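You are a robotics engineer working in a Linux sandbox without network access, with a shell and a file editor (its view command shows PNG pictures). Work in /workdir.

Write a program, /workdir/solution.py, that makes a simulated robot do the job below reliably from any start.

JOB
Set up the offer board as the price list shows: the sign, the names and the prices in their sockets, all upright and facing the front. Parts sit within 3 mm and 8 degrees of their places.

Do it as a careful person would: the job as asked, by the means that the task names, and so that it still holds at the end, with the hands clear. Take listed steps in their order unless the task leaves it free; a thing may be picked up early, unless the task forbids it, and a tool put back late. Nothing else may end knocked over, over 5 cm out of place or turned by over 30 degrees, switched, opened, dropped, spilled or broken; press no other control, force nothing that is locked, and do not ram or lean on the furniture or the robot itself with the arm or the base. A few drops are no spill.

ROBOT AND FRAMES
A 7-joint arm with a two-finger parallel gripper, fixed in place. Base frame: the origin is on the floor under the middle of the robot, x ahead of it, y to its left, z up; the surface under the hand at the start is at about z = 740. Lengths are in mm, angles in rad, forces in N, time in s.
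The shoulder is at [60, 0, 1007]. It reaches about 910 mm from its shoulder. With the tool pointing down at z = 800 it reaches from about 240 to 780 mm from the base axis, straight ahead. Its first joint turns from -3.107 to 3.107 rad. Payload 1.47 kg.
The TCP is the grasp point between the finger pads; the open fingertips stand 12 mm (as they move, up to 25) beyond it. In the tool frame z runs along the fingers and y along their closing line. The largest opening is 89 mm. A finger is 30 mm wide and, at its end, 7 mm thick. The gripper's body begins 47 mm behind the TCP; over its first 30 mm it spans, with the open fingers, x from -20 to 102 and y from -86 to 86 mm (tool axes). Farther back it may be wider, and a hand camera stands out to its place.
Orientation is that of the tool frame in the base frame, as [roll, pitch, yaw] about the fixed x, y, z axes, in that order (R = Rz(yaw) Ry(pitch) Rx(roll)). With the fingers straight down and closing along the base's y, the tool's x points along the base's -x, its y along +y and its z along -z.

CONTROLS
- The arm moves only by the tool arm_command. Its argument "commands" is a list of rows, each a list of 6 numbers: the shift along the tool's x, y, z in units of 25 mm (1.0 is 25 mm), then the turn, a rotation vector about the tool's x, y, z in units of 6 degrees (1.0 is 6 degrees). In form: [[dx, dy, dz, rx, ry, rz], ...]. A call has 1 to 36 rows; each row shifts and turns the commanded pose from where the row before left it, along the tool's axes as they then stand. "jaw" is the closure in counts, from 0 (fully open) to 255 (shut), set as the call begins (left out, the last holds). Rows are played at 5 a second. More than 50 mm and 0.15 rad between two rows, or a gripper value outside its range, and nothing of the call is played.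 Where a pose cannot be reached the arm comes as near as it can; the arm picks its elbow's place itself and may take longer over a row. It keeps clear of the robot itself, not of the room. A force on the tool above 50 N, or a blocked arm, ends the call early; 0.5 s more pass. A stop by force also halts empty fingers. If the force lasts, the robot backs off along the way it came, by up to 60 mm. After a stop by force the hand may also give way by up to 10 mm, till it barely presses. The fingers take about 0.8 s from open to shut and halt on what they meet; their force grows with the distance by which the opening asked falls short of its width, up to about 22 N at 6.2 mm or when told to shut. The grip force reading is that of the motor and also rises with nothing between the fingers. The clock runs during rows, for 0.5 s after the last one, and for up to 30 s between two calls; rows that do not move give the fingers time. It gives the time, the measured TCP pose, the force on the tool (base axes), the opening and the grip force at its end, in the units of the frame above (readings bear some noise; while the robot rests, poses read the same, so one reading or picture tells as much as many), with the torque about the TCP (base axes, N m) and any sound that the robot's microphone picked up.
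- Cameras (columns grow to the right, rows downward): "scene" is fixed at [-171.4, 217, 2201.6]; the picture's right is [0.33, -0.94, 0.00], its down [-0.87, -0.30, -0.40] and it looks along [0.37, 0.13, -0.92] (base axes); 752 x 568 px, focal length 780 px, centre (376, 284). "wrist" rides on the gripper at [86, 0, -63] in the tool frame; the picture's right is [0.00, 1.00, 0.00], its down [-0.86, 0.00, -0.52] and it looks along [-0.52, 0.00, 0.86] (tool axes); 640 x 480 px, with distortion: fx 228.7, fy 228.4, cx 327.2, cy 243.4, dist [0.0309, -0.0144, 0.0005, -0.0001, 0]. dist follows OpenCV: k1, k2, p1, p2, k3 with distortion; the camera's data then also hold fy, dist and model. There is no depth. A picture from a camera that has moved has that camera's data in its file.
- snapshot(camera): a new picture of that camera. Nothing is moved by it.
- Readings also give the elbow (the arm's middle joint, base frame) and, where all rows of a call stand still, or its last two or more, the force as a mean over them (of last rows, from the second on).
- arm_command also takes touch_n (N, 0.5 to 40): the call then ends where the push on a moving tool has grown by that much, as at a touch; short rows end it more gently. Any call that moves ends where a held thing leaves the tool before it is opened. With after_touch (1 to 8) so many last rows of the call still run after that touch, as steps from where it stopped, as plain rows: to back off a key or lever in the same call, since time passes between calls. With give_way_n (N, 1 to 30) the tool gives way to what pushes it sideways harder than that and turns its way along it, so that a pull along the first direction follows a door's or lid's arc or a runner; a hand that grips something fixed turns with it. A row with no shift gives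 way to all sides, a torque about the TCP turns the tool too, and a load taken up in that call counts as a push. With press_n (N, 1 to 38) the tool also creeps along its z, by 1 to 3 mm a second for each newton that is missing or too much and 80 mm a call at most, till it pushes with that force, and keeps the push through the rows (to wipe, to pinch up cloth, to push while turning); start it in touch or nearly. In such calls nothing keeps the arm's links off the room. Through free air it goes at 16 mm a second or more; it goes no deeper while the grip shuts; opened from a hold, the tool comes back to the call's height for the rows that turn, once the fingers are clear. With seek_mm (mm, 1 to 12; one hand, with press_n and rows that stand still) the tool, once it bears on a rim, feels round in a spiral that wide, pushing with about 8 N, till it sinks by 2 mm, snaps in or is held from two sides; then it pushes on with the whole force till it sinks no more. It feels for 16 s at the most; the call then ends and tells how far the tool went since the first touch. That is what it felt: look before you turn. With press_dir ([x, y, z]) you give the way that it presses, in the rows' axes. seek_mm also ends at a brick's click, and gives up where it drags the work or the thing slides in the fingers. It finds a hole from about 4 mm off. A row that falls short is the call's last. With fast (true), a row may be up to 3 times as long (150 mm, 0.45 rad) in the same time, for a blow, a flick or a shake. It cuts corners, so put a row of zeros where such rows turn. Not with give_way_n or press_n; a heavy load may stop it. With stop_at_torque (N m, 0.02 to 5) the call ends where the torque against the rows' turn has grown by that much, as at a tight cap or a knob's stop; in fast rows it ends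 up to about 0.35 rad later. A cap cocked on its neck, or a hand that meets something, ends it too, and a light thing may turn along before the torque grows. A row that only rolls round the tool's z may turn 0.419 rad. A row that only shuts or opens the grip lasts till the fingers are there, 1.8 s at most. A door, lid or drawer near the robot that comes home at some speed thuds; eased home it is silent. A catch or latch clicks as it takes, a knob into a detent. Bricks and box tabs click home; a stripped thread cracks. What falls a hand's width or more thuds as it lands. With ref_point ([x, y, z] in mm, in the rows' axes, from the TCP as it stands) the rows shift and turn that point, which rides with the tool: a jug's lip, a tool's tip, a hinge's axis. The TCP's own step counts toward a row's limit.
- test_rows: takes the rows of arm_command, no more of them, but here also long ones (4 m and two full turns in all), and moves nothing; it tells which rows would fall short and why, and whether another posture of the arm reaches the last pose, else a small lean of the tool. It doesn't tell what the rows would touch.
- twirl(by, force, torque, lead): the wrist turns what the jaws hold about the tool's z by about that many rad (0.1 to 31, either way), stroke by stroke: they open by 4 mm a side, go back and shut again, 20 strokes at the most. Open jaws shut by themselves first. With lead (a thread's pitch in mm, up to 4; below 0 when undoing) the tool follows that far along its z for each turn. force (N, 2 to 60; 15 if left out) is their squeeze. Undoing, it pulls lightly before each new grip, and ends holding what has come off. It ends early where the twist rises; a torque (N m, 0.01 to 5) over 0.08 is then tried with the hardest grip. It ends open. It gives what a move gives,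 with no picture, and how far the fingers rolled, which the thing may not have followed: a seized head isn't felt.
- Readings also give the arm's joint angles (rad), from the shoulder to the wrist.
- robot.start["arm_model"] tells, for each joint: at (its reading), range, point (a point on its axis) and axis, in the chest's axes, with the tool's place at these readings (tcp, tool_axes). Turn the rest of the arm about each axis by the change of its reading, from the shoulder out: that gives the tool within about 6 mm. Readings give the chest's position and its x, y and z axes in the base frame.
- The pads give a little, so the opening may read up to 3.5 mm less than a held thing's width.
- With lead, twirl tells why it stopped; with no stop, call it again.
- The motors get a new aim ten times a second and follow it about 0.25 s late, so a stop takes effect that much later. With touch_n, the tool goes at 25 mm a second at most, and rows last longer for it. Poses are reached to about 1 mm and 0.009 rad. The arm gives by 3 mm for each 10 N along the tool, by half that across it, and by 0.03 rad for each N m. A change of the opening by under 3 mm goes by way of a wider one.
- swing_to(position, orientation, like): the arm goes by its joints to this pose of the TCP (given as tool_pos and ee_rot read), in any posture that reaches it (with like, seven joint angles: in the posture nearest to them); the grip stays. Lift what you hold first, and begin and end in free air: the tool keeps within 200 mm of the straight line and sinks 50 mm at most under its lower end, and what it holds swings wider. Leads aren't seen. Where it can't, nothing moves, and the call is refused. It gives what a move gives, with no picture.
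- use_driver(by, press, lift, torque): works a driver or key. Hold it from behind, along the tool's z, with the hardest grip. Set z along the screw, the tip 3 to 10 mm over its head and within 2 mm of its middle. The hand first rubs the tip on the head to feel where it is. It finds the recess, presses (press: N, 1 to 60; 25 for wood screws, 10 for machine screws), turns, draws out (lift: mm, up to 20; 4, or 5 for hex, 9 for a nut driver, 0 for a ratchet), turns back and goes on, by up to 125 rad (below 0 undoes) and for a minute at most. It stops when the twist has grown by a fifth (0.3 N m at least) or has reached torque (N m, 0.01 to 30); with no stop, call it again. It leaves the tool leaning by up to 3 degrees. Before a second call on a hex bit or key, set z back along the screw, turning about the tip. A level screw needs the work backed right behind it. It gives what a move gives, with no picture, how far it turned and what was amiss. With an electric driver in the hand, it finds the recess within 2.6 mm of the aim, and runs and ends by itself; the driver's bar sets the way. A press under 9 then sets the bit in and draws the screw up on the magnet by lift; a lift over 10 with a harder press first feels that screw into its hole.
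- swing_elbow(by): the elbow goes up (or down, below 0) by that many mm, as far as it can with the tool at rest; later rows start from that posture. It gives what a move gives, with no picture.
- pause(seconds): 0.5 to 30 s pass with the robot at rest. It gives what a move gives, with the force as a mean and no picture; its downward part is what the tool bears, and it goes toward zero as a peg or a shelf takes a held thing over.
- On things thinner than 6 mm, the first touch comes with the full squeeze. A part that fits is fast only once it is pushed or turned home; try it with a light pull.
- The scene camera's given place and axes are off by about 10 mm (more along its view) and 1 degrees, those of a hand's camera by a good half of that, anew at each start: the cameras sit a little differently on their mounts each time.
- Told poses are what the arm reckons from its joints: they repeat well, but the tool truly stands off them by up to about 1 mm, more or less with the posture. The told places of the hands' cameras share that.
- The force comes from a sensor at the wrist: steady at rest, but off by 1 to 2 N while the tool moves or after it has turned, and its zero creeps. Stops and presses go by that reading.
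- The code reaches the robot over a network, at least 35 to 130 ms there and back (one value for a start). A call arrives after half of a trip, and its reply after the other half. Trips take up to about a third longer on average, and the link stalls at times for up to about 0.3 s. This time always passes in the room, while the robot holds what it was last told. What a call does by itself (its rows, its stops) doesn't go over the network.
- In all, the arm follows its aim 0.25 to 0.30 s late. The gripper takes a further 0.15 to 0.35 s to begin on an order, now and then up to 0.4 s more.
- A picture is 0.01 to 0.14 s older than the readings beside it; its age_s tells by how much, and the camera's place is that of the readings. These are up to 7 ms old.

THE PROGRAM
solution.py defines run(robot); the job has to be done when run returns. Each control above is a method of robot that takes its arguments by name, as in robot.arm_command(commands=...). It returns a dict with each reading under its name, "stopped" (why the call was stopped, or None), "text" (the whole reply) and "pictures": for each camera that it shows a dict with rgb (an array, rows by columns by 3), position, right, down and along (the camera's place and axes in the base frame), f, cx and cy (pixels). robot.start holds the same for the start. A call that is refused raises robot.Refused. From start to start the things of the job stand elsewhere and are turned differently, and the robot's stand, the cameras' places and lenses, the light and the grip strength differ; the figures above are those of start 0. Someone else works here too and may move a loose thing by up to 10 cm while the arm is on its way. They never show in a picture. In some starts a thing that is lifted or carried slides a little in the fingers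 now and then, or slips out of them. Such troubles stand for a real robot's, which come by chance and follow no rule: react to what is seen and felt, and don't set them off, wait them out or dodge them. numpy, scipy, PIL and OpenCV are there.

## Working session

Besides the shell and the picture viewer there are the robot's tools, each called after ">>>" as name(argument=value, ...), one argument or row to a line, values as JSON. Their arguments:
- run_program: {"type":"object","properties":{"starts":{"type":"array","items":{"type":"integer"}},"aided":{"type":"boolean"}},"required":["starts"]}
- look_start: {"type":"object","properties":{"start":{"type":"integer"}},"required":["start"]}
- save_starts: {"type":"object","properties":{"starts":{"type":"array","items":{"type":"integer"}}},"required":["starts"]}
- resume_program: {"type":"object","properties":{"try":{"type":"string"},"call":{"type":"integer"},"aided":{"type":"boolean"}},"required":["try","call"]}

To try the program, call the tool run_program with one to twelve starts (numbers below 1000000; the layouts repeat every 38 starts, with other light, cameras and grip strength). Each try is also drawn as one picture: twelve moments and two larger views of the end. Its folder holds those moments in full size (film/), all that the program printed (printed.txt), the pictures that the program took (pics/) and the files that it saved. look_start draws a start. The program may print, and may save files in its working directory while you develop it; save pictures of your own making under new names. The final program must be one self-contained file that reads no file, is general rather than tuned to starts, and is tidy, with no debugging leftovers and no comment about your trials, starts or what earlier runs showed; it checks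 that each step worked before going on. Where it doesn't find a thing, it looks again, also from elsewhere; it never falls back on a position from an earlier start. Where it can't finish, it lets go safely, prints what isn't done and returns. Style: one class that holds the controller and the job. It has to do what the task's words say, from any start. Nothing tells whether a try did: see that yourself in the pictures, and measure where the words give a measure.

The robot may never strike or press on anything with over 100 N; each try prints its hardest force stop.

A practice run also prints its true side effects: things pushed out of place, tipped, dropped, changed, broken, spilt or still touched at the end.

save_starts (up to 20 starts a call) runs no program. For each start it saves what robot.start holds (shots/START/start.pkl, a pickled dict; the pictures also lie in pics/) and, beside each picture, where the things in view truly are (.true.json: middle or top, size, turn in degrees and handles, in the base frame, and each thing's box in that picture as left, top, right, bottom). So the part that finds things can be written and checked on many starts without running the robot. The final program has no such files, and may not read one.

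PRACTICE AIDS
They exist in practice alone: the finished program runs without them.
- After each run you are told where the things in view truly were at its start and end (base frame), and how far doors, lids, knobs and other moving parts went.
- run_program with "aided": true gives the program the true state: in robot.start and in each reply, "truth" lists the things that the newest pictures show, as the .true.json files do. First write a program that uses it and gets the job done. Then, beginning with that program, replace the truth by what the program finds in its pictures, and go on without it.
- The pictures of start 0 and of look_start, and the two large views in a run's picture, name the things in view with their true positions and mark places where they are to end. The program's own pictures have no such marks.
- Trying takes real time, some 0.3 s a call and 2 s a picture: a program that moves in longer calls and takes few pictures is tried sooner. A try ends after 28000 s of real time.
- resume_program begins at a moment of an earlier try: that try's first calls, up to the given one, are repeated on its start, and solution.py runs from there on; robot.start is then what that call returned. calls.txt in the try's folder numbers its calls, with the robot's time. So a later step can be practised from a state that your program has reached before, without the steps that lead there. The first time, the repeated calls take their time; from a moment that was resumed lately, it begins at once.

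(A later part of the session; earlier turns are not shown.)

```bash
cd /workdir && ls && wc -l src/*
```

```text
ba0.py
build.py
chk.py
cl.py
dev.py
e_.py
ed.py
exp1.py
exp2.py
exp3.py
geo.py
job.py
kin.py
lg.sh
mkglyph.py
mosaic.py
off.py
pics
pv.py
runs
shots
solution.py
src
start0
t1.py
t10.py
t10b.py
t11.py
t12.py
t13.py
t14.py
t2.py
t20.py
t21.py
t22.py
t23.py
t24.py
t25.py
t26.py
t27.py
t28.py
t29.py
t3.py
t30.py
t31.py
t32.py
t33.py
t34.py
t35.py
t36.py
t37.py
t38.py
t39.py
t4.py
t5.py
t5b.py
t6.py
t7.py
t8.py
t9.py
t9b.py
tmp
truths.py
    62 src/00_head.py
    28 src/02_glyphs.py
   150 src/10_geo.py
   185 src/20_img.py
    66 src/22_board.py
   169 src/24_parts.py
    84 src/26_furn.py
    39 src/30_grips.py
  1145 src/40_job.py
  1928 total
```

```bash
cd /workdir && sed -n 1,520p src/40_job.py
```

```text
# ---------------------------------------------------------------- the controller and the job

class OfferBoardJob:
    def __init__(self, robot):
        self.robot = robot
        self.reading = robot.start
        self.opening = OPEN
        self.held = None
        self.mount, self.calibrated, self.wood = np.eye(4), False, None
        self.table_z = TABLE_Z
        self.board = self.stand = self.basket = None
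        self.trays, self.parts, self.views = [], [], []
        self.strays, self.misses, self.last_seen = [], [], {}
        self.wanted = [None] * len(SOCKETS)

    # ------------------------------------------------------------ the arm

    @property
    def tool(self):
        return pose(self.reading["tool_pos"], Rotation.from_euler("xyz", self.reading["ee_rot"]).as_matrix())

    def forward(self, angles):
        """For rows of joint angles: the tool's pose, and a point on each joint's axis with that axis."""
        model, chest = self.robot.start["arm_model"], np.array(self.robot.start["chest position"])
        axes, shift, points, ways = np.tile(np.eye(3), (len(angles), 1, 1)), 0, [], []
        for point, way, change in zip(model["point"] + chest, unit(np.array(model["axis"])), (angles - model["at"]).T):
            points.append(axes @ point + shift)
            ways.append(axes @ way)
            axes = Rotation.from_rotvec(ways[-1] * change[:, None]).as_matrix() @ axes
            shift = points[-1] - axes @ point
        tool_axes_at_start = Rotation.from_matrix(np.array(model["tool_axes"]).T).as_matrix()
        return pose(axes @ (model["tcp"] + chest) + shift, axes @ tool_axes_at_start), np.stack(points, 1), np.stack(ways, 1)

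    def inverse(self, tools):
        """Joint angles with the elbow up for poses of the tool, and whether they reach those with room to spare."""
        azimuth = np.radians(heading(tools[:, :3, 3] - 200 * tools[:, :3, 2] - SHOULDER))
        angles, free = np.tile([0, 0.3, 0, 1.7, 0, 1.1, 0], (len(tools), 1)), [0, 1, 3, 4, 5, 6]
        angles[:, 0], angles[:, 6] = azimuth, azimuth - np.radians(heading(tools[:, :3, 1]) + 90)
        for _ in range(25):
            reached, points, ways = self.forward(angles)
            error = np.c_[(tools - reached)[:, :3, 3] / 300,
                          Rotation.from_matrix(tools[:, :3, :3] @ np.swapaxes(reached[:, :3, :3], 1, 2)).as_rotvec()]
            if abs(error).max() < 1e-3:
                break
            slopes = np.concatenate([np.cross(ways, reached[:, None, :3, 3] - points) / 300, ways], 2)[:, free]
            step = np.linalg.solve(slopes @ np.swapaxes(slopes, 1, 2) + 1e-3 * np.eye(6), slopes @ error[..., None])[..., 0]
            angles[:, free] += step / np.maximum(1, abs(step).max(1) / 0.4)[:, None]
        angles[:, 6] = (angles[:, 6] + np.pi) % (2 * np.pi) - np.pi
        low, high = np.array(self.robot.start["arm_model"]["range"]).T
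        within = ((angles > low + 0.1) & (angles < high - 0.1)).all(1) & (angles[:, 3] > STRETCHED) & (angles[:, 3] < FOLDED)
        clear = np.linalg.norm(np.stack([points[:, 5], tools[:, :3, 3]])[..., :2] - MAST, axis=2).min(0) > 190
        return angles, within & clear & (abs(error).max(1) < 3e-3)

    def reachable(self, tools, obstacles):
        """Which poses the arm reaches with its forearm and wrist clear of the obstacles, and the joint angles."""
        angles, good = self.inverse(tools)
        points = self.forward(angles)[1]
        limb = np.stack([(points[:, 3] + points[:, 5]) / 2, points[:, 5], points[:, 6]], 1)
        for frame, half in obstacles:
            good &= box_distance(limb, frame, half).min(1) > 65
        return good, angles

    def carried(self, opening=None):
        """The hand and what it holds, as boxes in the tool's frame. A part may slide down by half its height."""
        if self.held is not None:
            half = HALF[self.held.kind]
            return hand_boxes(self.held.width) + [(shifted(self.held.in_hand, slide * Z), half) for slide in (0, half[2])]
        return hand_boxes(self.opening if opening is None else opening)

    def rows_through(self, waypoints, stride=40.0):
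        rows, here = [], self.tool
        for goal in waypoints:
            step = step_between(here, goal)
            count = int(max(np.linalg.norm(step[:3]) / stride, np.linalg.norm(step[3:]) / 0.14)) + 1
            poses = [nudged(here, step * k / count) for k in range(count + 1)]
            rows += [(step_between(a, b) / np.repeat((25, np.radians(6)), 3)).tolist() for a, b in zip(poses, poses[1:])]
            here = goal
        return rows

    def play(self, rows, **options):
        """Plays rows and tells whether a touch ended them. Anything else that stops the arm is a mishap."""
        for first in range(0, len(rows), 36):
            self.reading = self.robot.arm_command(commands=rows[first:first + 36], **options)
            stopped = self.reading["stopped"] or ""
            if self.held is not None and (self.reading["grip_width"] < self.held.width - 6 or "left the tool" in stopped):
                self.strays.append((self.held.kind, self.tool[:3, 3]))
                self.held = None
                raise RuntimeError("the part slipped out of the fingers")
            if stopped and "touch_n" not in options:
                raise RuntimeError(f"the arm was stopped: {stopped}")
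            if stopped:
                return True
        return False

    def move(self, *waypoints, stride=40.0, **options):
        return self.play(self.rows_through(waypoints, stride), **options)

    def set_opening(self, opening):
        if abs(opening - self.opening) > 0.5:
            still = 2 + int(abs(opening - self.reading["grip_width"]) / 25)
            self.opening = opening
            self.play([[0.0] * 6] * still, jaw=int(np.clip(round((OPEN - opening) / 0.347), 0, 255)))

    def route(self, goal, angles):
        """Waypoints to a pose: up, across as low as is safe for what stands about, and down, all within easy reach."""
        start, now = self.tool, np.array(self.reading["joint angles"])
        count = int(max(abs(angles - now).max() / 0.11, apart(start, goal)[0] / 30)) + 2
        path = self.forward(np.linspace(now, angles, count))[0]
        path[:, 2, 3] = np.linspace(start[2, 3], goal[2, 3], count)
        path[0], path[-1] = start, goal
        obstacles, carried = self.obstacles() + self.airspace(), self.carried()
        for _ in range(15):
            low = np.arange(count)
            while len(low):
                low = low[(clearance(path[low], carried, obstacles) < 15) & (path[low, 2, 3] < self.table_z + 480)]
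                path[low, 2, 3] += 10
            heights = path[:, 2, 3]
            path[:, 2, 3] = np.minimum(np.maximum.accumulate(heights), np.maximum.accumulate(heights[::-1])[::-1])
            elbow = self.inverse(path)[0][:, 3]
            outward = 1.0 * (elbow > FOLDED + 0.05) - (elbow < STRETCHED + 0.15)
            if not outward.any():
                break
            path[:, :3, 3] += 12 * outward[:, None] * unit((path[:, :3, 3] - SHOULDER) * (1, 1, 0))
        heights = path[:, 2, 3].copy()
        path[:, 2, 3] = np.maximum.reduce([heights, np.r_[heights[1:], 0].clip(None, heights + 12), np.r_[0, heights[:-1]].clip(None, heights + 12)])
        return path

    def playable(self, rows):
        return "would fall short" not in self.robot.test_rows(commands=rows)

    def travel(self, goal, descend=True):
        """Goes to a pose, or stays above it at a height that is safe for the way there."""
        angles, good = self.inverse(goal[None])
        for attempt in range(3 if good[0] else 0):
            if attempt or (self.held is None and abs(self.reading["joint angles"][2]) > TWISTED):
                self.untangle()
            path = self.route(goal, angles[0])
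            end = goal if descend else path[-1]
            rows = self.rows_through([path[0], *path, path[-1], end, end])
            while rows and self.playable(rows[:36]):
                self.play(rows[:36])
                rows = rows[36:]
            if not rows:
                return
        self.misses.append(goal)
        raise RuntimeError("there is no way to a pose")

    def untangle(self):
        """Brings the arm into an easy posture, high over the table."""
        self.log("UNTANGLE", np.array(self.reading["joint angles"]))  # DEV
        rise = self.rows_through([shifted(self.tool, max(self.table_z + 280 - self.tool[2, 3], 0) * Z)])
        if self.playable(rise):
            self.play(rise)
        for azimuth in np.clip(heading(self.tool[:3, 3] - SHOULDER) + np.array([0, -35, 35]), -45, 65):
            for radius, tilt in ((430, 0), (540, 30), (330, 0)):
                with contextlib.suppress(self.robot.Refused):
                    return self.swing(pose(polar(radius, azimuth, self.table_z + 420), tool_axes(azimuth, tilt)))

    def missed(self, tools):
        """How often each pose of the tool has been tried in vain since a part was last taken."""
        return sum((differences(tools, miss) < 15 for miss in self.misses), np.zeros(len(tools)))

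    def swing(self, goal):
        low, high = np.array(self.robot.start["arm_model"]["range"]).T
        self.reading = self.robot.swing_to(position=goal[:3, 3].tolist(),
                                           orientation=Rotation.from_matrix(goal[:3, :3]).as_euler("xyz").tolist(),
                                           like=np.clip(self.inverse(goal[None])[0][0], low, high).tolist())
        if self.reading["stopped"]:
            raise RuntimeError(f"the arm was stopped: {self.reading['stopped']}")

    # ------------------------------------------------------------ what stands on the table

    def furniture(self):
        """The board, the price list and the basket, as boxes."""
        boxes = [] if self.board is None else board_boxes(self.board)
        if self.stand is not None:
            boxes += [box(self.stand @ SHEET, (-SHEET_HALF_WIDTH - 3, -3, -12), (SHEET_HALF_WIDTH + 3, SHEET_HEIGHT + 3, 3)),
                      box(self.stand, (-SHEET_HALF_WIDTH, 60, 0), (SHEET_HALF_WIDTH, 190, 100))]
        if self.basket is not None:
            x, y, z = BASKET
            boxes += [box(self.basket, (-x - 2, -y - 2, 0), (x + 2, y + 2, z + 3)),
                      box(self.basket, (25 - x, 25 - y, 0), (x - 25, y - 25, z + 55))]
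        return boxes

    def part_boxes(self, but=None):
        return [(part.pose, HALF[part.kind]) for part in self.parts if part is not but]

    def obstacles(self, but=None):
        boxes = [box(pose(self.table_z * Z), (-1500, -1500, -50), (1500, 1500, 0))] + self.furniture() + self.part_boxes(but)
        boxes += [] if self.board is None else peg_boxes(self.board)
        for tray in self.trays:
            x, y = tray.half
            boxes.append(box(tray.pose, (-x, -y, 0), (x, y, TRAY_FLOOR)))
            for side in (-1, 1):
                boxes += [box(tray.pose, (side * x, -y, 0), (side * (x - 5), y, TRAY_RIM)),
                          box(tray.pose, (-x, side * y, 0), (x, side * (y - 5), TRAY_RIM))]
        return boxes

    def raised(self, but=None):
        """The obstacles that stand up from the table and from the floors of the trays."""
        return [(frame, half) for frame, half in self.obstacles(but)[1:] if half[2] > TRAY_FLOOR / 2]

    def airspace(self):
        """Room that a travelling hand keeps out of, as things may have been moved since they were seen."""
        boxes = [box(pose(self.table_z * Z), (-1500, -1500, 0), (1500, 1500, 48))]
        if self.board is not None:
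            boxes.append(box(self.board, (-BOARD_HALF_WIDTH - 50, -120, 0), (BOARD_HALF_WIDTH + 50, 150, STEPS[3][2])))
        return boxes

    def ground(self, point):
        """The height of the table or the tray at a place."""
        inside = any((abs(apply(np.linalg.inv(tray.pose), point)[:2]) < tray.half).all() for tray in self.trays)
        return self.table_z + TRAY_FLOOR * inside

    def socket_pose(self, socket, board=None):
        kind, x, y, top, depth = SOCKETS[socket]
        return (self.board if board is None else board) @ pose((x, y, top - depth + HALF[kind][2]))

    def seated(self, socket):
        return next((part for part in self.parts if part.socket == socket), None)

    # ------------------------------------------------------------ seeing

    def snapshot(self):
        view = make_view(self.robot.snapshot(camera="wrist")["pictures"]["wrist"], self.tool, self.reading["grip_width"])
        self.keep_state()  # DEV
        self.aim_view(view)
        return view

    def aim_view(self, view):
        """Gives the view the camera's calibrated pose and masks the hand."""
        view.pose = view.told @ self.mount
        hand = hand_boxes(view.opening, view.tool)[:10] + [box(view.tool, (-26, -51, -53), (28, 51, -47))]
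        view.valid = view.framed & ~cover(view, hand, 1.5 if self.calibrated else 8)

    def look(self, kinds=("sign", "name", "digit")):
        """Takes a picture and brings the board and the parts up to date with it."""
        view = self.snapshot()
        view.maps = colours(view, wood_tint(view, self.wood))
        view.board = self.track_board(view)
        for kind in kinds:
            self.track_parts(view, kind)
        return view

    def hiders(self, view, but=None):
        held = [] if self.held is None else [(view.tool @ self.held.in_hand, HALF[self.held.kind] + 3)]
        return self.part_boxes(but) + held

    def vantage(self, point, way, distance):
        """A pose from which the camera sees a point from a given side, or None."""
        azimuth = heading(point - SHOULDER)
        axes = np.array([tool_axes(azimuth + yaw, tilt) for yaw in range(-150, 151, 30) for tilt in (-15, 0, 15, 30, 45, 60)])
        tools = pose(point + distance * unit(way) - axes @ CAMERA, axes)
        sight = -unit(way) @ axes
        inward, aside = np.degrees(np.arctan2(-sight[:, 0], sight[:, 2])), np.degrees(np.arcsin(sight[:, 1]))
        obstacles = self.obstacles() + self.airspace()
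        good, angles = self.reachable(tools, obstacles)
        good &= (inward > -2) & (inward < 32) & (abs(aside) < 36) & (clearance(tools, self.carried(OPEN), obstacles) > 15)
        cost = abs(angles - self.reading["joint angles"]).sum(1) + abs(angles[:, 6]) / 2 + np.hypot(inward - 20, aside) / 20
        cost += 5 * self.missed(tools)
        return tools[np.where(good, cost, np.inf).argmin()] if good.any() else None

    def look_at(self, point, way, distance, **options):
        """Looks at a point from a given side, or from higher up and nearer the robot if that cannot be done."""
        homeward = unit((SHOULDER - point) * (1, 1, 0))
        for extra, drawn in ((0, 0), (40, 0), (40, 0.3), (90, 0.3), (90, 0.7), (160, 0.7), (220, 1.5)):
            tool = self.vantage(point, unit(way) + drawn * (homeward + Z), distance + extra)
            if tool is not None:
                self.travel(tool)
< truncated lines 272-291 >
...dstack([np.ones_like(light), light, light ** 2]) * (view.valid & ~cover(view, held))[..., None]
        filled = {part.socket for part in self.parts}
        return sweep(lambda points: sample(image, project(view, points)), board_pattern(filled), board_score,
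                     (*middle[:2], self.table_z), reach, 5, yaws)

    def fit_board(self, view, start, spread, reaches):
        """Fits the board, with the parts that are seated in it, to a view."""
        hiders = self.hiders(view)[len(self.parts):] + [
            (part.pose if part.socket is None else self.socket_pose(part.socket, start), HALF[part.kind]) for part in self.parts]

        def edges_of(_, frame):
            groups = [board_edges(view, frame, hiders)] + [
                part_edges(view, self.socket_pose(part.socket, frame), part.kind, hiders + board_boxes(frame))
                for part in self.parts if part.socket is not None]
            return Record(**{key: np.concatenate([vars(group)[key] for group in groups]) for key in vars(groups[0])})

        return fit_pose(start, [view], [shade(view)], edges_of, spread, reaches)

    def locate_board(self, view, near=None):
        """The board's pose in one view, searched for widely, or None."""
        if near is None:
            _, x, y, yaw = self.search_board(view, on_level(view, (320, 170), self.table_z)[0], 380, range(0, 360, 6))
        else:
            _, x, y, yaw = self.search_board(view, near[:3, 3], 140, heading(near[:3, 0]) + np.arange(-48, 49, 4))
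        _, x, y, yaw = self.search_board(view, (x, y), 15, yaw + np.arange(-6, 6.1, 1.5))
        lean = 0.002 if self.calibrated else 0.01
        board, support, count = self.fit_board(view, level_pose(x, y, self.table_z, yaw),
                                               (10, 10, 1 if self.calibrated else 10, lean, lean, 0.1), (7, 7, 5, 4, 3, 2, 1.5))
        return board if support > 0.6 and count > 80 else None

    def track_board(self, view):
        """The board's pose as this view shows it, or None. If it has been moved, the parts in it go along."""
        if len(board_edges(view, self.board, self.hiders(view)).points) < 40:
            return None
        board, support, count = self.fit_board(view, self.board, (3, 3, 1, 0.002, 0.002, 0.02), (5, 4, 3, 2, 1.5))
        self.log("  board", round(support, 2), count, step_between(self.board, board) * [1, 1, 1, 57, 57, 57])  # DEV
        if support < 0.6:
            board = self.locate_board(view, self.board)
            self.log("  board searched", board if board is None else step_between(self.board, board) * [1, 1, 1, 57, 57, 57])  # DEV
            if board is None:
                return None
        overhead = np.linalg.norm((view.pose - board)[:2, 3]) < 220
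        if overhead or apart(board, self.board)[0] > 8:
            self.move_board(board)
        return board

    def move_board(self, board):
        """Takes the board to be at a new pose, with the parts that are on it."""
        riders = [(part, np.linalg.inv(self.board) @ part.pose) for part in self.parts if self.over_board(part.pose[:3, 3])]
        self.board = level_pose(*board[:2, 3], self.table_z, heading(board[:3, 0]))
        for part, place in riders:
            part.pose = self.board @ place

    def over_board(self, point):
        return (abs(apply(np.linalg.inv(self.board), point)[:2]) < (BOARD_HALF_WIDTH, STEPS[3][1])).all()

    def calibrate(self, sightings):
        """Finds the camera's true place on the hand from (view, pose of the board in it). Tells whether they agree."""
        targets = []
        for view, board in sightings:
            edges = board_edges(view, board, [])
            offset, contrast, slope = match_edges(view, shade(view), edges, 1.5)
            local, seen = (apply(np.linalg.inv(frame), edges.points) for frame in (board, view.pose))
            weight = np.sqrt(edge_weights(offset, contrast, 1.5) * 100 / len(offset))
            targets.append((view.told, local, seen, slope @ view.pose[:3, :3], offset, weight))
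        start = level_pose(*sightings[-1][1][:2, 3], self.table_z, heading(sightings[-1][1][:3, 0]))

        def misfit(values):
            board, errors = nudged(start, np.r_[values[6:9], 0, 0, values[9]]), []
            for told, local, seen, slope, offset, weight in targets:
                moved = apply(np.linalg.inv(told @ nudged(self.mount, values)) @ board, local)
                errors.append((np.sum((moved * seen[:, 2:] / moved[:, 2:] - seen) * slope, 1) - offset) * weight)
            return np.r_[np.concatenate(errors), values[8] * 1.5, values[:6] / (10, 10, 10, 0.01, 0.01, 0.01)]

        fit = least_squares(misfit, np.zeros(10), x_scale="jac")
        self.log("calibrate", len(sightings), np.sqrt(np.mean(fit.fun ** 2)).round(2), fit.x[:6] * [1, 1, 1, 1e3, 1e3, 1e3])  # DEV
        if np.sqrt(np.mean(fit.fun ** 2)) > 0.35:
            return False
        self.mount, self.calibrated = nudged(self.mount, fit.x), True
        self.board = nudged(start, np.r_[fit.x[6:9], 0, 0, fit.x[9]])
        self.table_z = self.board[2, 3]
        return True

    # ------------------------------------------------------------ seeing the parts

    @staticmethod
    def share_in_sight(view, frame, kind, hiders):
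        points = apply(frame, PART_EDGES[kind][:, 0] * 0.8)
        points = points[points[:, 2] >= frame[2, 3]]
        return np.mean(in_sight(view, points) & ~screened(points, view.pose[:3, 3], hiders))

    def fit_part(self, view, kind, start, hiders):
        """Fits a resting part to a view. Gives the pose and a score, of nearly 2 at best."""
        up = abs(start[2, :3])
        start = shifted(start, (self.ground(start[:3, 3]) + up @ HALF[kind] - start[2, 3]) * Z)
        frame, support, _ = fit_pose(start, [view], [view.plain], lambda _, frame: part_edges(view, frame, kind, hiders),
                                     np.r_[6 - 5.7 * up, 0.003 + 0.2 * up], (4, 3, 2, 2, 1.5))
        return levelled(frame), support + outline_scores(view, view.image, kind, frame[:3, :3], frame[None, :3, 3])[0]

    def note(self, part, view, frame, score, hiders):
        """Adds a sighting to what is known of a part: its pose, its label and which way round it is."""
        frame = min((frame @ flip for flip in FLIPS), key=lambda other: apart(part.pose, other)[1])
        distance = np.linalg.norm((frame - view.pose)[:3, 3])
        if distance < 1.3 * part.distance or apart(part.pose, frame)[0] > 5:
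            part.pose, part.distance, part.score = frame, distance, score
        if score > 1.3:
            part.votes += read_part(view, frame, part.kind, hiders)
        votes = part.votes + 0.1 * np.array([[(part.pose @ flip)[2, 2]] for flip in FLIPS])
        flip, label = np.unravel_index(votes.argmax(), votes.shape)
        part.pose, part.votes = part.pose @ FLIPS[flip], part.votes[np.arange(4) ^ flip]
        sure = part.votes[0, label] > 0.8 and part.votes[0, label] - np.delete(part.votes, label).max() > 0.45
        part.label = LABELS[part.kind][label] if sure else None
        self.last_seen[part.label] = part.pose[:3, 3]

    def edge_fit(self, views, kind, start, spread, reaches, but=None):
        """Fits a part that may lie any way. Gives the pose, the support of its edges and their number."""
        hiders = self.furniture() + self.hiders(views[0], but)
        return fit_pose(start, views, [shade(view, PLAIN_CHANNELS[kind]) for view in views],
                        lambda view, frame: part_edges(view, frame, kind, hiders), spread, reaches)

    def shows(self, view, part):
        """How well a view bears out the pose of a part on the board or leaning; None if too little of it is in sight."""
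        frame = part.pose if part.socket is None else self.socket_pose(part.socket, view.board)
        _, support, count = self.edge_fit([view], part.kind, frame, (0.35, 0.35, 0.2, 0.002, 0.002, 0.004), (3, 2, 1.5), part)
        self.log("  shows", part.label, round(support, 2), count)  # DEV
        return support if count > 15 else None

    def forget(self, part):
        self.parts = [other for other in self.parts if other is not part]

    def lose(self, part):
        """Forgets a part and marks its place to be searched."""
        self.forget(part)
        self.strays.append((part.kind, part.pose[:3, 3]))

    def track_parts(self, view, kind):
        """Refits the loose parts of a kind, forgets those that are gone, and adds those that are new."""
        view.image = cv2.GaussianBlur(np.dstack([getattr(view.maps, kind), view.maps.bright]), (0, 0), 1.0)
        view.plain = shade(view, PLAIN_CHANNELS[kind])
        furniture, doubted = self.furniture(), []
        for part in [part for part in self.parts if part.kind == kind and part.socket is None]:
            hiders = furniture + self.hiders(view, part)
            distance = np.linalg.norm((part.pose - view.pose)[:3, 3])
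            if distance > 600 or self.share_in_sight(view, part.pose, kind, hiders) < 0.8:
                continue
            if part.propped:
                if distance < 260 and (self.shows(view, part) or 1) < 0.55:
                    self.lose(part)
                else:
                    self.note(part, view, part.pose, part.score, hiders)
                continue
            frame, score = self.fit_part(view, kind, part.pose, hiders)
            colour = sample(view.image, project(view, apply(part.pose, PART_EDGES[kind][:, 0] * 0.7)))[:, 0].mean()
            if score > (1.3 if part.label else 1.55):
                self.note(part, view, frame, score, hiders)
            elif colour < 0.15 or distance < max(1.1 * part.distance, 240):
                doubted.append(part)
        self.parts = [part for part in self.parts if not any(part is other for other in doubted)]
        for frame, score in self.new_sightings(view, kind):
            part = next((old for old in doubted if min(sum(apart(old.pose @ flip, frame)) for flip in FLIPS) < 15), None)
            if part is None:
                part = new_part(kind, frame)
                part.looks = max([old.looks for old in doubted if apart(old.pose, frame)[0] < 25], default=0)
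            doubted = [old for old in doubted if old is not part]
            part.distance = np.inf
            self.note(part, view, frame, score, furniture + self.hiders(view))
            self.parts.append(part)
            self.log("  new", kind, part.label, self.show(part.pose), round(score, 2), round(part.distance))  # DEV
        for part in doubted:  # DEV
            self.log("  gone", kind, part.label, self.show(part.pose))  # DEV

    def new_sightings(self, view, kind):
        """Yields the pose and the score of each part that a patch of unexplained colour shows."""
        maps, level = view.maps, self.table_z + HALF[kind][2]
        seeds = {"sign": maps.red, "name": maps.white, "digit": maps.digit}[kind] > 0.5
        seeds = cv2.morphologyEx(seeds.astype(np.uint8), cv2.MORPH_CLOSE, np.ones((3, 3))) > 0
        seeds &= view.valid & ~cover(view, self.furniture(), 4) & ~cover(view, self.hiders(view), 5)
        count, patches, stats, _ = cv2.connectedComponentsWithStats(seeds.astype(np.uint8))
        for index in sorted(range(1, count), key=lambda index: -stats[index, cv2.CC_STAT_AREA])[:40]:
            patch = (patches == index) & ~cover(view, self.hiders(view), 5)
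            for _ in range(4):
                pixels = np.argwhere(patch)[:, ::-1]
                if len(pixels) < 12:
                    break
                middle = on_level(view, np.median(pixels, 0), level)[0]
                area = abs(np.linalg.det(np.diff(project(view, middle + [X, 0 * X, Y]), axis=0)))
                share = len(pixels) / area / (4 * HALF[kind][0] * HALF[kind][1])
                if not 0.3 < share < 25 or not self.on_table(view, middle, kind):
                    break
                if kind == "digit" and maps.red[patch].mean() > 0.7:
                    break
                hiders = self.furniture() + self.hiders(view)
                spread = pixels + np.r_[project(view, middle) - project(view, middle + HALF[kind][2] * Z)] * (kind == "name")
                starts = search_part(view, view.image, kind, np.r_[pixels, spread], self.ground(middle))
                frame, score = max((self.fit_part(view, kind, start, hiders) for start in starts),
                                   key=lambda fit: fit[1] + 0.15 * abs(fit[0][2, 2]))
                whole = self.share_in_sight(view, frame, kind, hiders) > 0.8
                if not whole or score < 0.9 or box_gaps(frame[None], HALF[kind][None], *map(np.array, zip(*hiders))).min() < -6:
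                    break
                yield frame, score
                patch &= ~cover(view, [(frame, HALF[kind])], 5)

    def on_table(self, view, point, kind):
        """Whether a place is within reach, near enough to be seen well, and has the table or a tray round it."""
        if not 150 < np.linalg.norm((point - SHOULDER)[:2]) < 950 or np.linalg.norm(point - view.pose[:3, 3]) > 750:
            return False
        ring = np.r_[point[:2], self.table_z] + turn(Z, np.arange(0, 360, 15)) @ X * (HALF[kind][0] + 25)
        ring = ring[in_sight(view, ring) & ~screened(ring + Z, view.pose[:3, 3], self.furniture())]
        wood = sample(view.maps.wood, project(view, ring)) > 0.5
        return len(ring) > 3 and np.mean(wood | [self.ground(other) > self.table_z for other in ring]) > 0.3

    def unexplained(self, view, kind):
        """A map that is 1 where a kind's colour shows, -1 where it does not, and 0 where nothing can be told."""
        maps, known = view.maps, self.furniture()[len(STEPS):] + self.part_boxes() + peg_boxes(self.board)
        colour = 0.55 * maps.grey + 0.45 * maps.white if kind == "name" else maps.digit
        colour = 2 * cv2.morphologyEx(colour, cv2.MORPH_CLOSE, np.ones((5, 5))) - 1
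        if kind == "name":
            known += [box(self.board, (x - HALF[k][0], y - HALF[k][1], top - depth), (x + HALF[k][0], y + HALF[k][1], top - depth))
                      for k, x, y, top, depth in SOCKETS]
        return np.where(cover(view, known, 2), np.minimum(colour, 0), colour) * view.valid

    def odd_patches(self, view, kind, point):
        """Places near a point where a view shows more of a kind's colour than the known things account for."""
        seeds = cv2.morphologyEx(np.uint8(self.unexplained(view, kind) > 0.4), cv2.MORPH_OPEN, np.ones((3, 3)))
        _, _, stats, middles = cv2.connectedComponentsWithStats(seeds)
        eye, places = view.pose[:3, 3], []
        for area, pixel in zip(stats[1:, cv2.CC_STAT_AREA], middles[1:]):
            ray = np.linspace(eye, on_level(view, pixel, self.table_z)[0], 150)
            place = ray[np.argmax(np.min([box_distance(ray, *solid) for solid in self.obstacles()], 0) < 12)]
            share = area * (np.linalg.norm(place - eye) / view.lens[0, 0]) ** 2 / (4 * HALF[kind][0] * HALF[kind][1])
```

```bash
cd /workdir && sed -n 270,293p src/40_job.py; echo ......; sed -n 520,830p src/40_job.py
```

```text
            if tool is not None:
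                self.travel(tool)
                return self.look(**options)
        raise RuntimeError("there is no place to look from")

    def overview(self):
        """A view of the whole board, which is searched for anew if it is not where it was."""
        for aside in (0, 0.5, -0.5):
            view = self.look_at(apply(self.board, (0, -20, 58)), self.board[:3, :3] @ (aside, -0.3, 1), 300 + 200 * abs(aside))
            if view.board is None:
                view.board = self.locate_board(view)
                self.move_board(self.board if view.board is None else view.board)
            if view.board is not None:
                return view
        raise RuntimeError("the offer board is lost from sight")

    # ------------------------------------------------------------ seeing the board

    def search_board(self, view, middle, reach, yaws):
        light = np.log(cv2.GaussianBlur(view.rgb.max(2), (0, 0), 1.0) + 4.0) - 4
        held = self.hiders(view)[len(self.parts):]
        image = np.dstack([np.ones_like(light), light, light ** 2]) * (view.valid & ~cover(view, held))[..., None]
        filled = {part.socket for part in self.parts}
        return sweep(lambda points: sample(image, project(view, points)), board_pattern(filled), board_score,
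......
            share = area * (np.linalg.norm(place - eye) / view.lens[0, 0]) ** 2 / (4 * HALF[kind][0] * HALF[kind][1])
            if 0.2 < share < 12 and np.linalg.norm((place - point)[:2]) < 330 and np.linalg.norm((place - SHOULDER)[:2]) > 180:
                places.append((np.linalg.norm((place - point)[:2]) - 150 * min(share, 1), place))
        return [place for _, place in sorted(places, key=lambda entry: entry[0])]

    def pinpoint(self, kind, point):
        """Looks at a place from three sides for a part that may lie any way. Gives the part or None."""
        ways = np.array([(-0.7, -0.4, 1), (0.7, -0.4, 1), (0, 0.1, 1), (0.6, 0.5, 1), (-0.6, 0.5, 1)]) @ self.board[:3, :3].T
        ways = sorted(ways, key=lambda way: screened(point[None] + 5 * Z, point + 200 * way, self.furniture())[0])
        views = [self.look_at(point, way, 190 + HALF[kind][0], kinds=()) for way in ways[:3]]
        return self.work_out(kind, point, views)

    def work_out(self, kind, point, views):
        images = [cv2.GaussianBlur(self.unexplained(view, kind), (0, 0), 1.5) for view in views]
        fits = []
        for start in search_silhouettes(kind, views, images, point):
            frame, support, count = self.edge_fit(views, kind, start, (3, 3, 3, 0.1, 0.1, 0.1), (5, 4, 3, 2, 2, 1.5))
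            fits.append((support * (count > 30), silhouette_scores(frame[None], kind, views, images)[0], frame))
        support, filled, frame = max(fits, key=lambda fit: fit[0] + 0.5 * fit[1])
        self.log("  pinpoint", kind, self.show(frame), round(support, 2), round(filled, 2))  # DEV
        sunk = clearance(frame[None], [(np.eye(4), HALF[kind])], self.obstacles())[0] < -14
        if support < 0.6 or support + filled / 2 < 0.8 or sunk:
            return None
        part, hiders = new_part(kind, frame), self.furniture() + self.part_boxes()
        rest = self.ground(frame[:3, 3]) + abs(levelled(frame)[2, :3]) @ HALF[kind]
        part.propped = abs(frame[2, 3] - rest) > 3 or apart(frame, levelled(frame))[1] > 3
        for view in views:
            self.note(part, view, frame, 2.0, hiders)
        self.parts.append(part)
        return part

    def hunt(self, kind, point):
        """Looks down on a place for a part of a kind, even if it is leaning or lies on the board."""
        self.set_opening(OPEN)
        view = self.look_at(np.r_[point[:2], self.table_z + 50 * self.over_board(point)], Z, 320)
        self.parts = [part for part in self.parts if part.kind != kind or part.score > 1.55 or part.socket is not None
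                      or np.linalg.norm((part.pose[:3, 3] - point)[:2]) > 150]
        for place in self.odd_patches(view, kind, point)[:2]:
            if self.pinpoint(kind, place):
                return

    # ------------------------------------------------------------ getting to know the table

    def survey_view(self, radius, azimuth, z, tilt):
        self.swing(pose(polar(radius, azimuth, z), tool_axes(azimuth, tilt)))
        self.views.append(self.snapshot())
        return self.views[-1]

    def find_furniture(self):
        for view in self.views:
            self.aim_view(view)
            view.maps = colours(view, wood_tint(view, self.wood))
        middle, hiders = np.r_[self.board[:2, 3], self.table_z], board_boxes(self.board)
        self.stand, self.basket = find_list(self.views, middle, hiders), find_basket(self.views, middle, hiders)
        self.trays = [tray for tray in (find_tray(self.views, colour, middle, hiders) for colour in TRAYS) if tray]
        self.log("furniture", [f if f is None else self.show(f) for f in (self.stand, self.basket)], len(self.trays))  # DEV

    def survey(self):
        """Finds the board and the furniture, calibrates the camera, reads the list and finds the parts."""
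        self.move(shifted(self.tool, max(1150 - self.tool[2, 3], 0) * Z))
        sightings = []
        for number, (azimuth, tilt) in enumerate(((65, 28), (25, 28), (-15, 28), (-55, 35), (5, 45), (45, 45), (105, 35))):
            if number > 2 and sightings:
                break
            view = self.survey_view(440, azimuth, 1180, tilt)
            board = self.locate_board(view)
            if board is not None:
                sightings.append((view, board))
                self.board, self.wood = board, wood_tint(view)
        if not sightings:
            raise RuntimeError("the offer board was not found")
        for number, aside in enumerate((-25, 25, 65, -65)):
            self.survey_view(500, heading(self.board[:3, 3] - SHOULDER) + aside, 1200, 58)
            if number > 0:
                self.find_furniture()
                if self.stand is not None and self.basket is not None:
                    break
        self.calibrate_on_board(sightings)
        self.find_furniture()
        self.read_prices()
        for view in self.views:
            if view.tool[2, 0] < 0.75:
                for kind in ("sign", "name", "digit"):
                    self.track_parts(view, kind)
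        self.views = []

    def calibrate_on_board(self, sightings):
        stations = ((85, 10, 215), (0, 32, 300), (-85, 5, 230), (-150, 0, 250), (-40, 25, 260), (40, 0, 280), (130, 10, 260),
                    (0, 15, 230), (-100, 15, 300), (60, 25, 320))
        for number, (yaw, tilt, height) in enumerate(stations):
            axes = tool_axes(heading(self.board[:3, 3] - SHOULDER) + yaw, tilt)
            tool = pose(apply(self.board, (0, -20, 58 + height)) - axes @ CAMERA, axes)
            if not self.reachable(tool[None], self.obstacles())[0][0] or clearance(tool[None], self.carried(), self.obstacles()) < 30:
                continue
            self.travel(tool)
            view = self.snapshot()
            board = self.locate_board(view, self.board)
            if board is not None:
                self.board = board
                sightings.append((view, board))
            if number >= 3 and any(self.calibrate(sightings[first:]) for first in range(len(sightings) - 3)):
                return
        raise RuntimeError("the camera could not be calibrated on the board")

    def read_prices(self):
        for aside, distance in ((0, 380), (-25, 330), (25, 330), (None, None)):
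            labels = [None] if self.stand is None else read_list(self.views, self.stand)
            if None not in labels:
                self.wanted = labels + list(LABELS["sign"])
                return
            if aside is None or self.stand is None:
                raise RuntimeError("the price list could not be read")
            way = self.stand[:3, :3] @ turn(Z, aside) @ (0, -1, 1.2)
            self.views.append(self.look_at(apply(self.stand @ SHEET, (0, 140, 0)), way, distance))
            self.find_furniture()

    # ------------------------------------------------------------ finding a part

    def examine(self, part):
        """Looks at a part from where its print is most likely to show."""
        top, front = part.pose[:3, 2], -part.pose[:3, 1]
        printed = front if part.kind == "sign" else top + front * 0.5 * (abs(top[2]) < 0.5 or top[2] < 0)
        aside = printed * (1, 1, 0)
        if np.linalg.norm(aside) < 0.3:
            aside = 0.25 * unit((SHOULDER - part.pose[:3, 3]) * (1, 1, 0))
        way = Z + turn(Z, (0, 30, -30, 180, 90, -90)[part.looks % 6]) @ aside * (0.8 + 0.1 * part.looks)
        part.looks += 1
        self.set_opening(OPEN)
        self.log("examine", part.kind, self.show(part.pose), part.looks)  # DEV
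        self.look_at(part.pose[:3, 3], way, 200)

    def litter(self):
        """A part that has come to lie on the board, where it may be in the way, or None."""
        while True:
            while self.strays:
                self.hunt(*self.strays.pop())
            part = next((part for part in self.parts if part.propped and not part.stuck
                         and self.over_board(part.pose[:3, 3])), None)
            if part is None or part.label is not None or part.looks >= 2:
                return part
            self.examine(part)

    def find(self, kind, label):
        """The part to move next on the way to one with the label. Unread parts are examined, and stood up if they
        lie so that they cannot be read; after that the table is searched anew."""
        places = [place for place in (self.last_seen.get(label), self.board[:3, 3]) if place is not None]
        places += [polar(radius, azimuth, self.table_z) for radius in (420, 640) for azimuth in (0, -35, -70, 35, 65, 90)]
        index = LABELS[kind].index(label)
        while (litter := self.litter()) is None:
            loose = [part for part in self.parts if part.kind == kind and part.socket is None and not part.stuck]
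            matches = [part for part in loose if part.label == label]
            unread = [part for part in loose if part.label is None and part.looks < 6]
            fallen = [part for part in loose if part.label is None and abs(part.pose[2, 2]) < 0.9 and part.score > 1.55]
            if matches:
                return min(matches, key=lambda part: np.linalg.norm((part.pose - self.board)[:2, 3]) - 300 * part.pose[2, 2])
            if fallen and not unread:
                return fallen[0]
            if not unread and not places:
                raise LookupError("it was not found where the fingers can take it")
            with contextlib.suppress(RuntimeError):
                if unread:
                    self.examine(min(unread, key=lambda part: part.looks - part.votes[:, index].max() + part.votes.max()
                                     - part.score + apart(part.pose, self.tool)[0] / 500))
                else:
                    self.hunt(kind, places.pop(0))
        return litter

    # ------------------------------------------------------------ planning a move

    def fits(self, tools, openings, obstacles, margin=2.0):
        """Which poses the hand reaches and leaves, at the given openings, without touching anything."""
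        good = np.zeros(len(tools), bool)
        for opening in np.unique(openings):
            chosen = np.flatnonzero(openings == opening)
            for way in (tools, backed(tools, 30), shifted(tools, 30 * Z), backed(tools, 70)):
                if len(chosen):
                    chosen = chosen[clearance(way[chosen], hand_boxes(opening), obstacles) > margin]
            good[chosen] = True
        for way in (tools, backed(tools, 70), shifted(tools, 70 * Z)):
            if good.any():
                good[good] = self.reachable(way[good], obstacles)[0]
        return good

    def takes(self, part, frame, costs, skew=0):
        """Yields ways to take a part at a pose, cheapest first and some at a time: grips, tool poses, openings.

        With a skew the pads close at an angle to the part: they turn it into line, or hold it by two edges.
        """
        grips, obstacles = all_grips(part.kind), self.obstacles(part)
        order = np.argsort(costs)[:min(np.isfinite(costs).sum(), 1200)]
        for first in range(0, len(order), 60):
            chosen = order[first:first + 60]
            tools = frame @ grips.poses[chosen]
            pads = pose(tools[:, :3, 3] + 15 * tools[:, :3, 2])
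            tools = pads @ pose(axes=turn(Z, skew)) @ np.linalg.inv(pads) @ tools
            span = grips.widths[chosen] / np.cos(np.radians(skew)) + 38 * np.tan(np.radians(abs(skew)))
            roomy = self.fits(tools, span + 18, obstacles)
            good = roomy.copy()
            good[~roomy] = self.fits(tools[~roomy], span[~roomy] + 8, obstacles)
            ranks = np.argsort(costs[chosen] + 0.4 * ~roomy)
            ranks = ranks[good[ranks]]
            if len(ranks):
                yield chosen[ranks], tools[ranks], (span + np.where(roomy, 18, 8))[ranks]

    def first_move(self, part, takes, target):
        """The first of the takes whose grip also serves to set the part down at the target, or None."""
        grips, obstacles = all_grips(part.kind), self.obstacles(part)
        for chosen, tools, openings in takes:
            good = np.flatnonzero(self.fits(target @ grips.poses[chosen], grips.widths[chosen] + 8, obstacles, 3))
            if len(good):
                grip = chosen[good[0]]
                return Record(tool=tools[good[0]], opening=openings[good[0]], grip=grips.poses[grip], width=grips.widths[grip],
                              target=target, socket=None)
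        return None

    def resting_costs(self, kind, frame):
        return grip_costs(kind, frame, frame[2, 3] - abs(frame[2, :3]) @ HALF[kind])

    def socket_costs(self, kind, socket):
        """Only a grip near its middle holds a part true enough for its socket."""
        grips = all_grips(kind)
        costs = 1.5 * grip_costs(kind, self.socket_pose(socket), self.table_z + SOCKETS[socket][3]) + (grips.widths > 20)
        return np.where(abs(grips.poses[:, 0, 3]) < HALF[kind][0] / 3 + 9, costs, np.inf)

    def free_spots(self, part, near):
        """Open places on the table or in a tray, within easy reach, the best first."""
        things = np.concatenate([apply(frame, CORNERS * half) for frame, half in self.obstacles()[1:]])
        hull = cv2.convexHull(things[:, :2].astype(np.float32))
        spots = np.concatenate([polar(radius, np.arange(-80, 110, 1500 / radius), self.table_z + 11) for radius in range(320, 621, 25)])
        spots = spots[[cv2.pointPolygonTest(hull, (float(x), float(y)), True) > 40 for x, y, _ in spots]]
        room = [np.min([box_distance(spots, frame, half) for frame, half in boxes], 0)
                for boxes in (self.raised(part), self.furniture() + self.part_boxes(part))]
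        merit = np.minimum(room[1], 110) - np.linalg.norm((spots - near)[:, :2], axis=1) / 8
        merit -= abs(np.linalg.norm((spots - SHOULDER)[:, :2], axis=1) - 460) / 5
        return spots[[index for index in np.argsort(-merit) if room[0][index] > 32]]

    def stops(self, part, axes, near):
        """Yields poses in which a part may be stood down for a new grip."""
        obstacles, used = self.raised(part), []
        for spot in self.free_spots(part, near):
            if len(used) < 8 and all(np.linalg.norm(spot - other) > 60 for other in used):
                yaws = heading(spot - SHOULDER) + np.array([0, 180, 45, -135, -45, 135, 90, -90])
                frames = pose((*spot[:2], self.ground(spot) + abs(axes[2]) @ HALF[part.kind]), turn(Z, yaws) @ axes)
                frames = frames[clearance(frames, [(np.eye(4), HALF[part.kind])], obstacles) > 15]
                used += [spot] * bool(len(frames))
                yield from frames

    def plan(self, part, socket):
        """The next move for a part: into its socket, or upright, or so that it can be stood upright, or just into
        the open. With no socket it stays off the board. Gives None if the fingers cannot take it."""
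        kind, grips = part.kind, all_grips(part.kind)
        tools = part.pose @ grips.poses
        here = grips.costs + self.resting_costs(kind, part.pose) + differences(backed(tools, 70), self.tool) / 500
        here += 2 * (self.missed(tools) + self.missed(backed(tools, 70)))
        upright = self.resting_costs(kind, np.eye(4))
        there = None if socket is None else self.socket_costs(kind, socket)
        stages = [(UPRIGHT, there)] + [(axes, upright) for axes in RESTS[1:] if part.pose[2, 2] < 0.5]
        if socket is not None:
            move = self.first_move(part, self.takes(part, part.pose, here + there), self.socket_pose(socket))
            if move is not None:
                move.socket = socket
                return move
        for skews in SKEWS[:1 if part.propped or part.socket is not None else 2 if kind == "digit" else 3]:
            for (axes, onward), skew in itertools.product(stages + [(axes, None) for axes in RESTS], skews):
                between = self.resting_costs(kind, pose(axes=axes))
                if onward is not None and not np.isfinite(between + onward).any():
                    continue
                takes = list(itertools.islice(self.takes(part, part.pose, here + between, skew), 2))
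                for stop in self.stops(part, axes, part.pose[:3, 3]) if takes else ():
                    move = self.first_move(part, takes, stop)
                    if move and onward is not None:
                        again = itertools.islice(self.takes(part, stop, grips.costs + between + onward), 2)
                        move = (self.first_move(part, again, self.socket_pose(socket)) if onward is there else next(again, None)) and move
                    if move:
                        return move
        return None

    def slides(self, part):
        """Shifts by which a part can slide without meeting anything or falling, the shortest first."""
        half, obstacles, shifts = HALF[part.kind], self.obstacles(part), []
        lengths, depth = np.arange(0, 121, 3.0), abs(part.pose[2, :3]) @ half + 5
        for way in self.board[:3, :3] @ turn(Z, np.arange(0, 360, 45)) @ X:
            path = shifted(part.pose, lengths[:, None] * way)
            gaps = box_gaps(path[:, None], half[None], *map(np.array, zip(*obstacles)))[:, 0]
            free = (gaps > np.minimum(gaps[0], 0) - 2).all(1)
            ahead = path[:, :3, 3] + 10 * way
            free[1:] &= screened(ahead, ahead - depth * Z, obstacles)[1:]
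            longest = lengths[np.logical_and.accumulate(free)].max()
            shifts += [length * way for length in {min(longest, 24), longest} if length >= 9]
        return sorted(shifts, key=np.linalg.norm)

    def stroke(self, part, slide):
        """The first and the last pose of the shut fingers as they push a part through a slide, or None."""
        way, own, obstacles, hand = unit(slide), [(part.pose, HALF[part.kind])], self.obstacles(part), hand_boxes(0)
        choices = grid(range(0, 360, 90), (0, 20, -20, 40), (0, -5, 5, -10, 10), (-4, 2, 8, 13))
        choices = choices[np.argsort(abs(choices[:, 1:] + (0, 0, 4)) @ (0.2, 1, 0.5))]
        axes = np.array([tool_axes(heading(way) + yaw, tilt) for yaw, tilt, _, _ in choices])
        tools = pose(part.pose[:3, 3] + choices[:, 2:] @ [np.cross(Z, way), Z] - fingertip(0) * axes[:, :, 2], axes)
        good = clearance(tools, hand[:6], own) < -4
        while (touching := clearance(tools, hand, own) < 4).any():
            tools[touching, :3, 3] -= 2 * way
        ends = shifted(tools, slide + 5 * way)
        for share, rise in itertools.product(np.linspace(0, 1, 6), (0, 30, 70)):
            if good.any():
                poses = shifted(tools[good] + share * (ends - tools)[good], rise * Z)
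                good[good] = clearance(poses, hand, obstacles if share else obstacles + own) > 1.5
        for poses in (tools, ends, shifted(tools, 70 * Z)):
            if good.any():
                good[good] = self.reachable(poses[good], obstacles)[0] & (self.missed(poses[good]) == 0)
        return (tools[good][0], ends[good][0]) if good.any() else None
```

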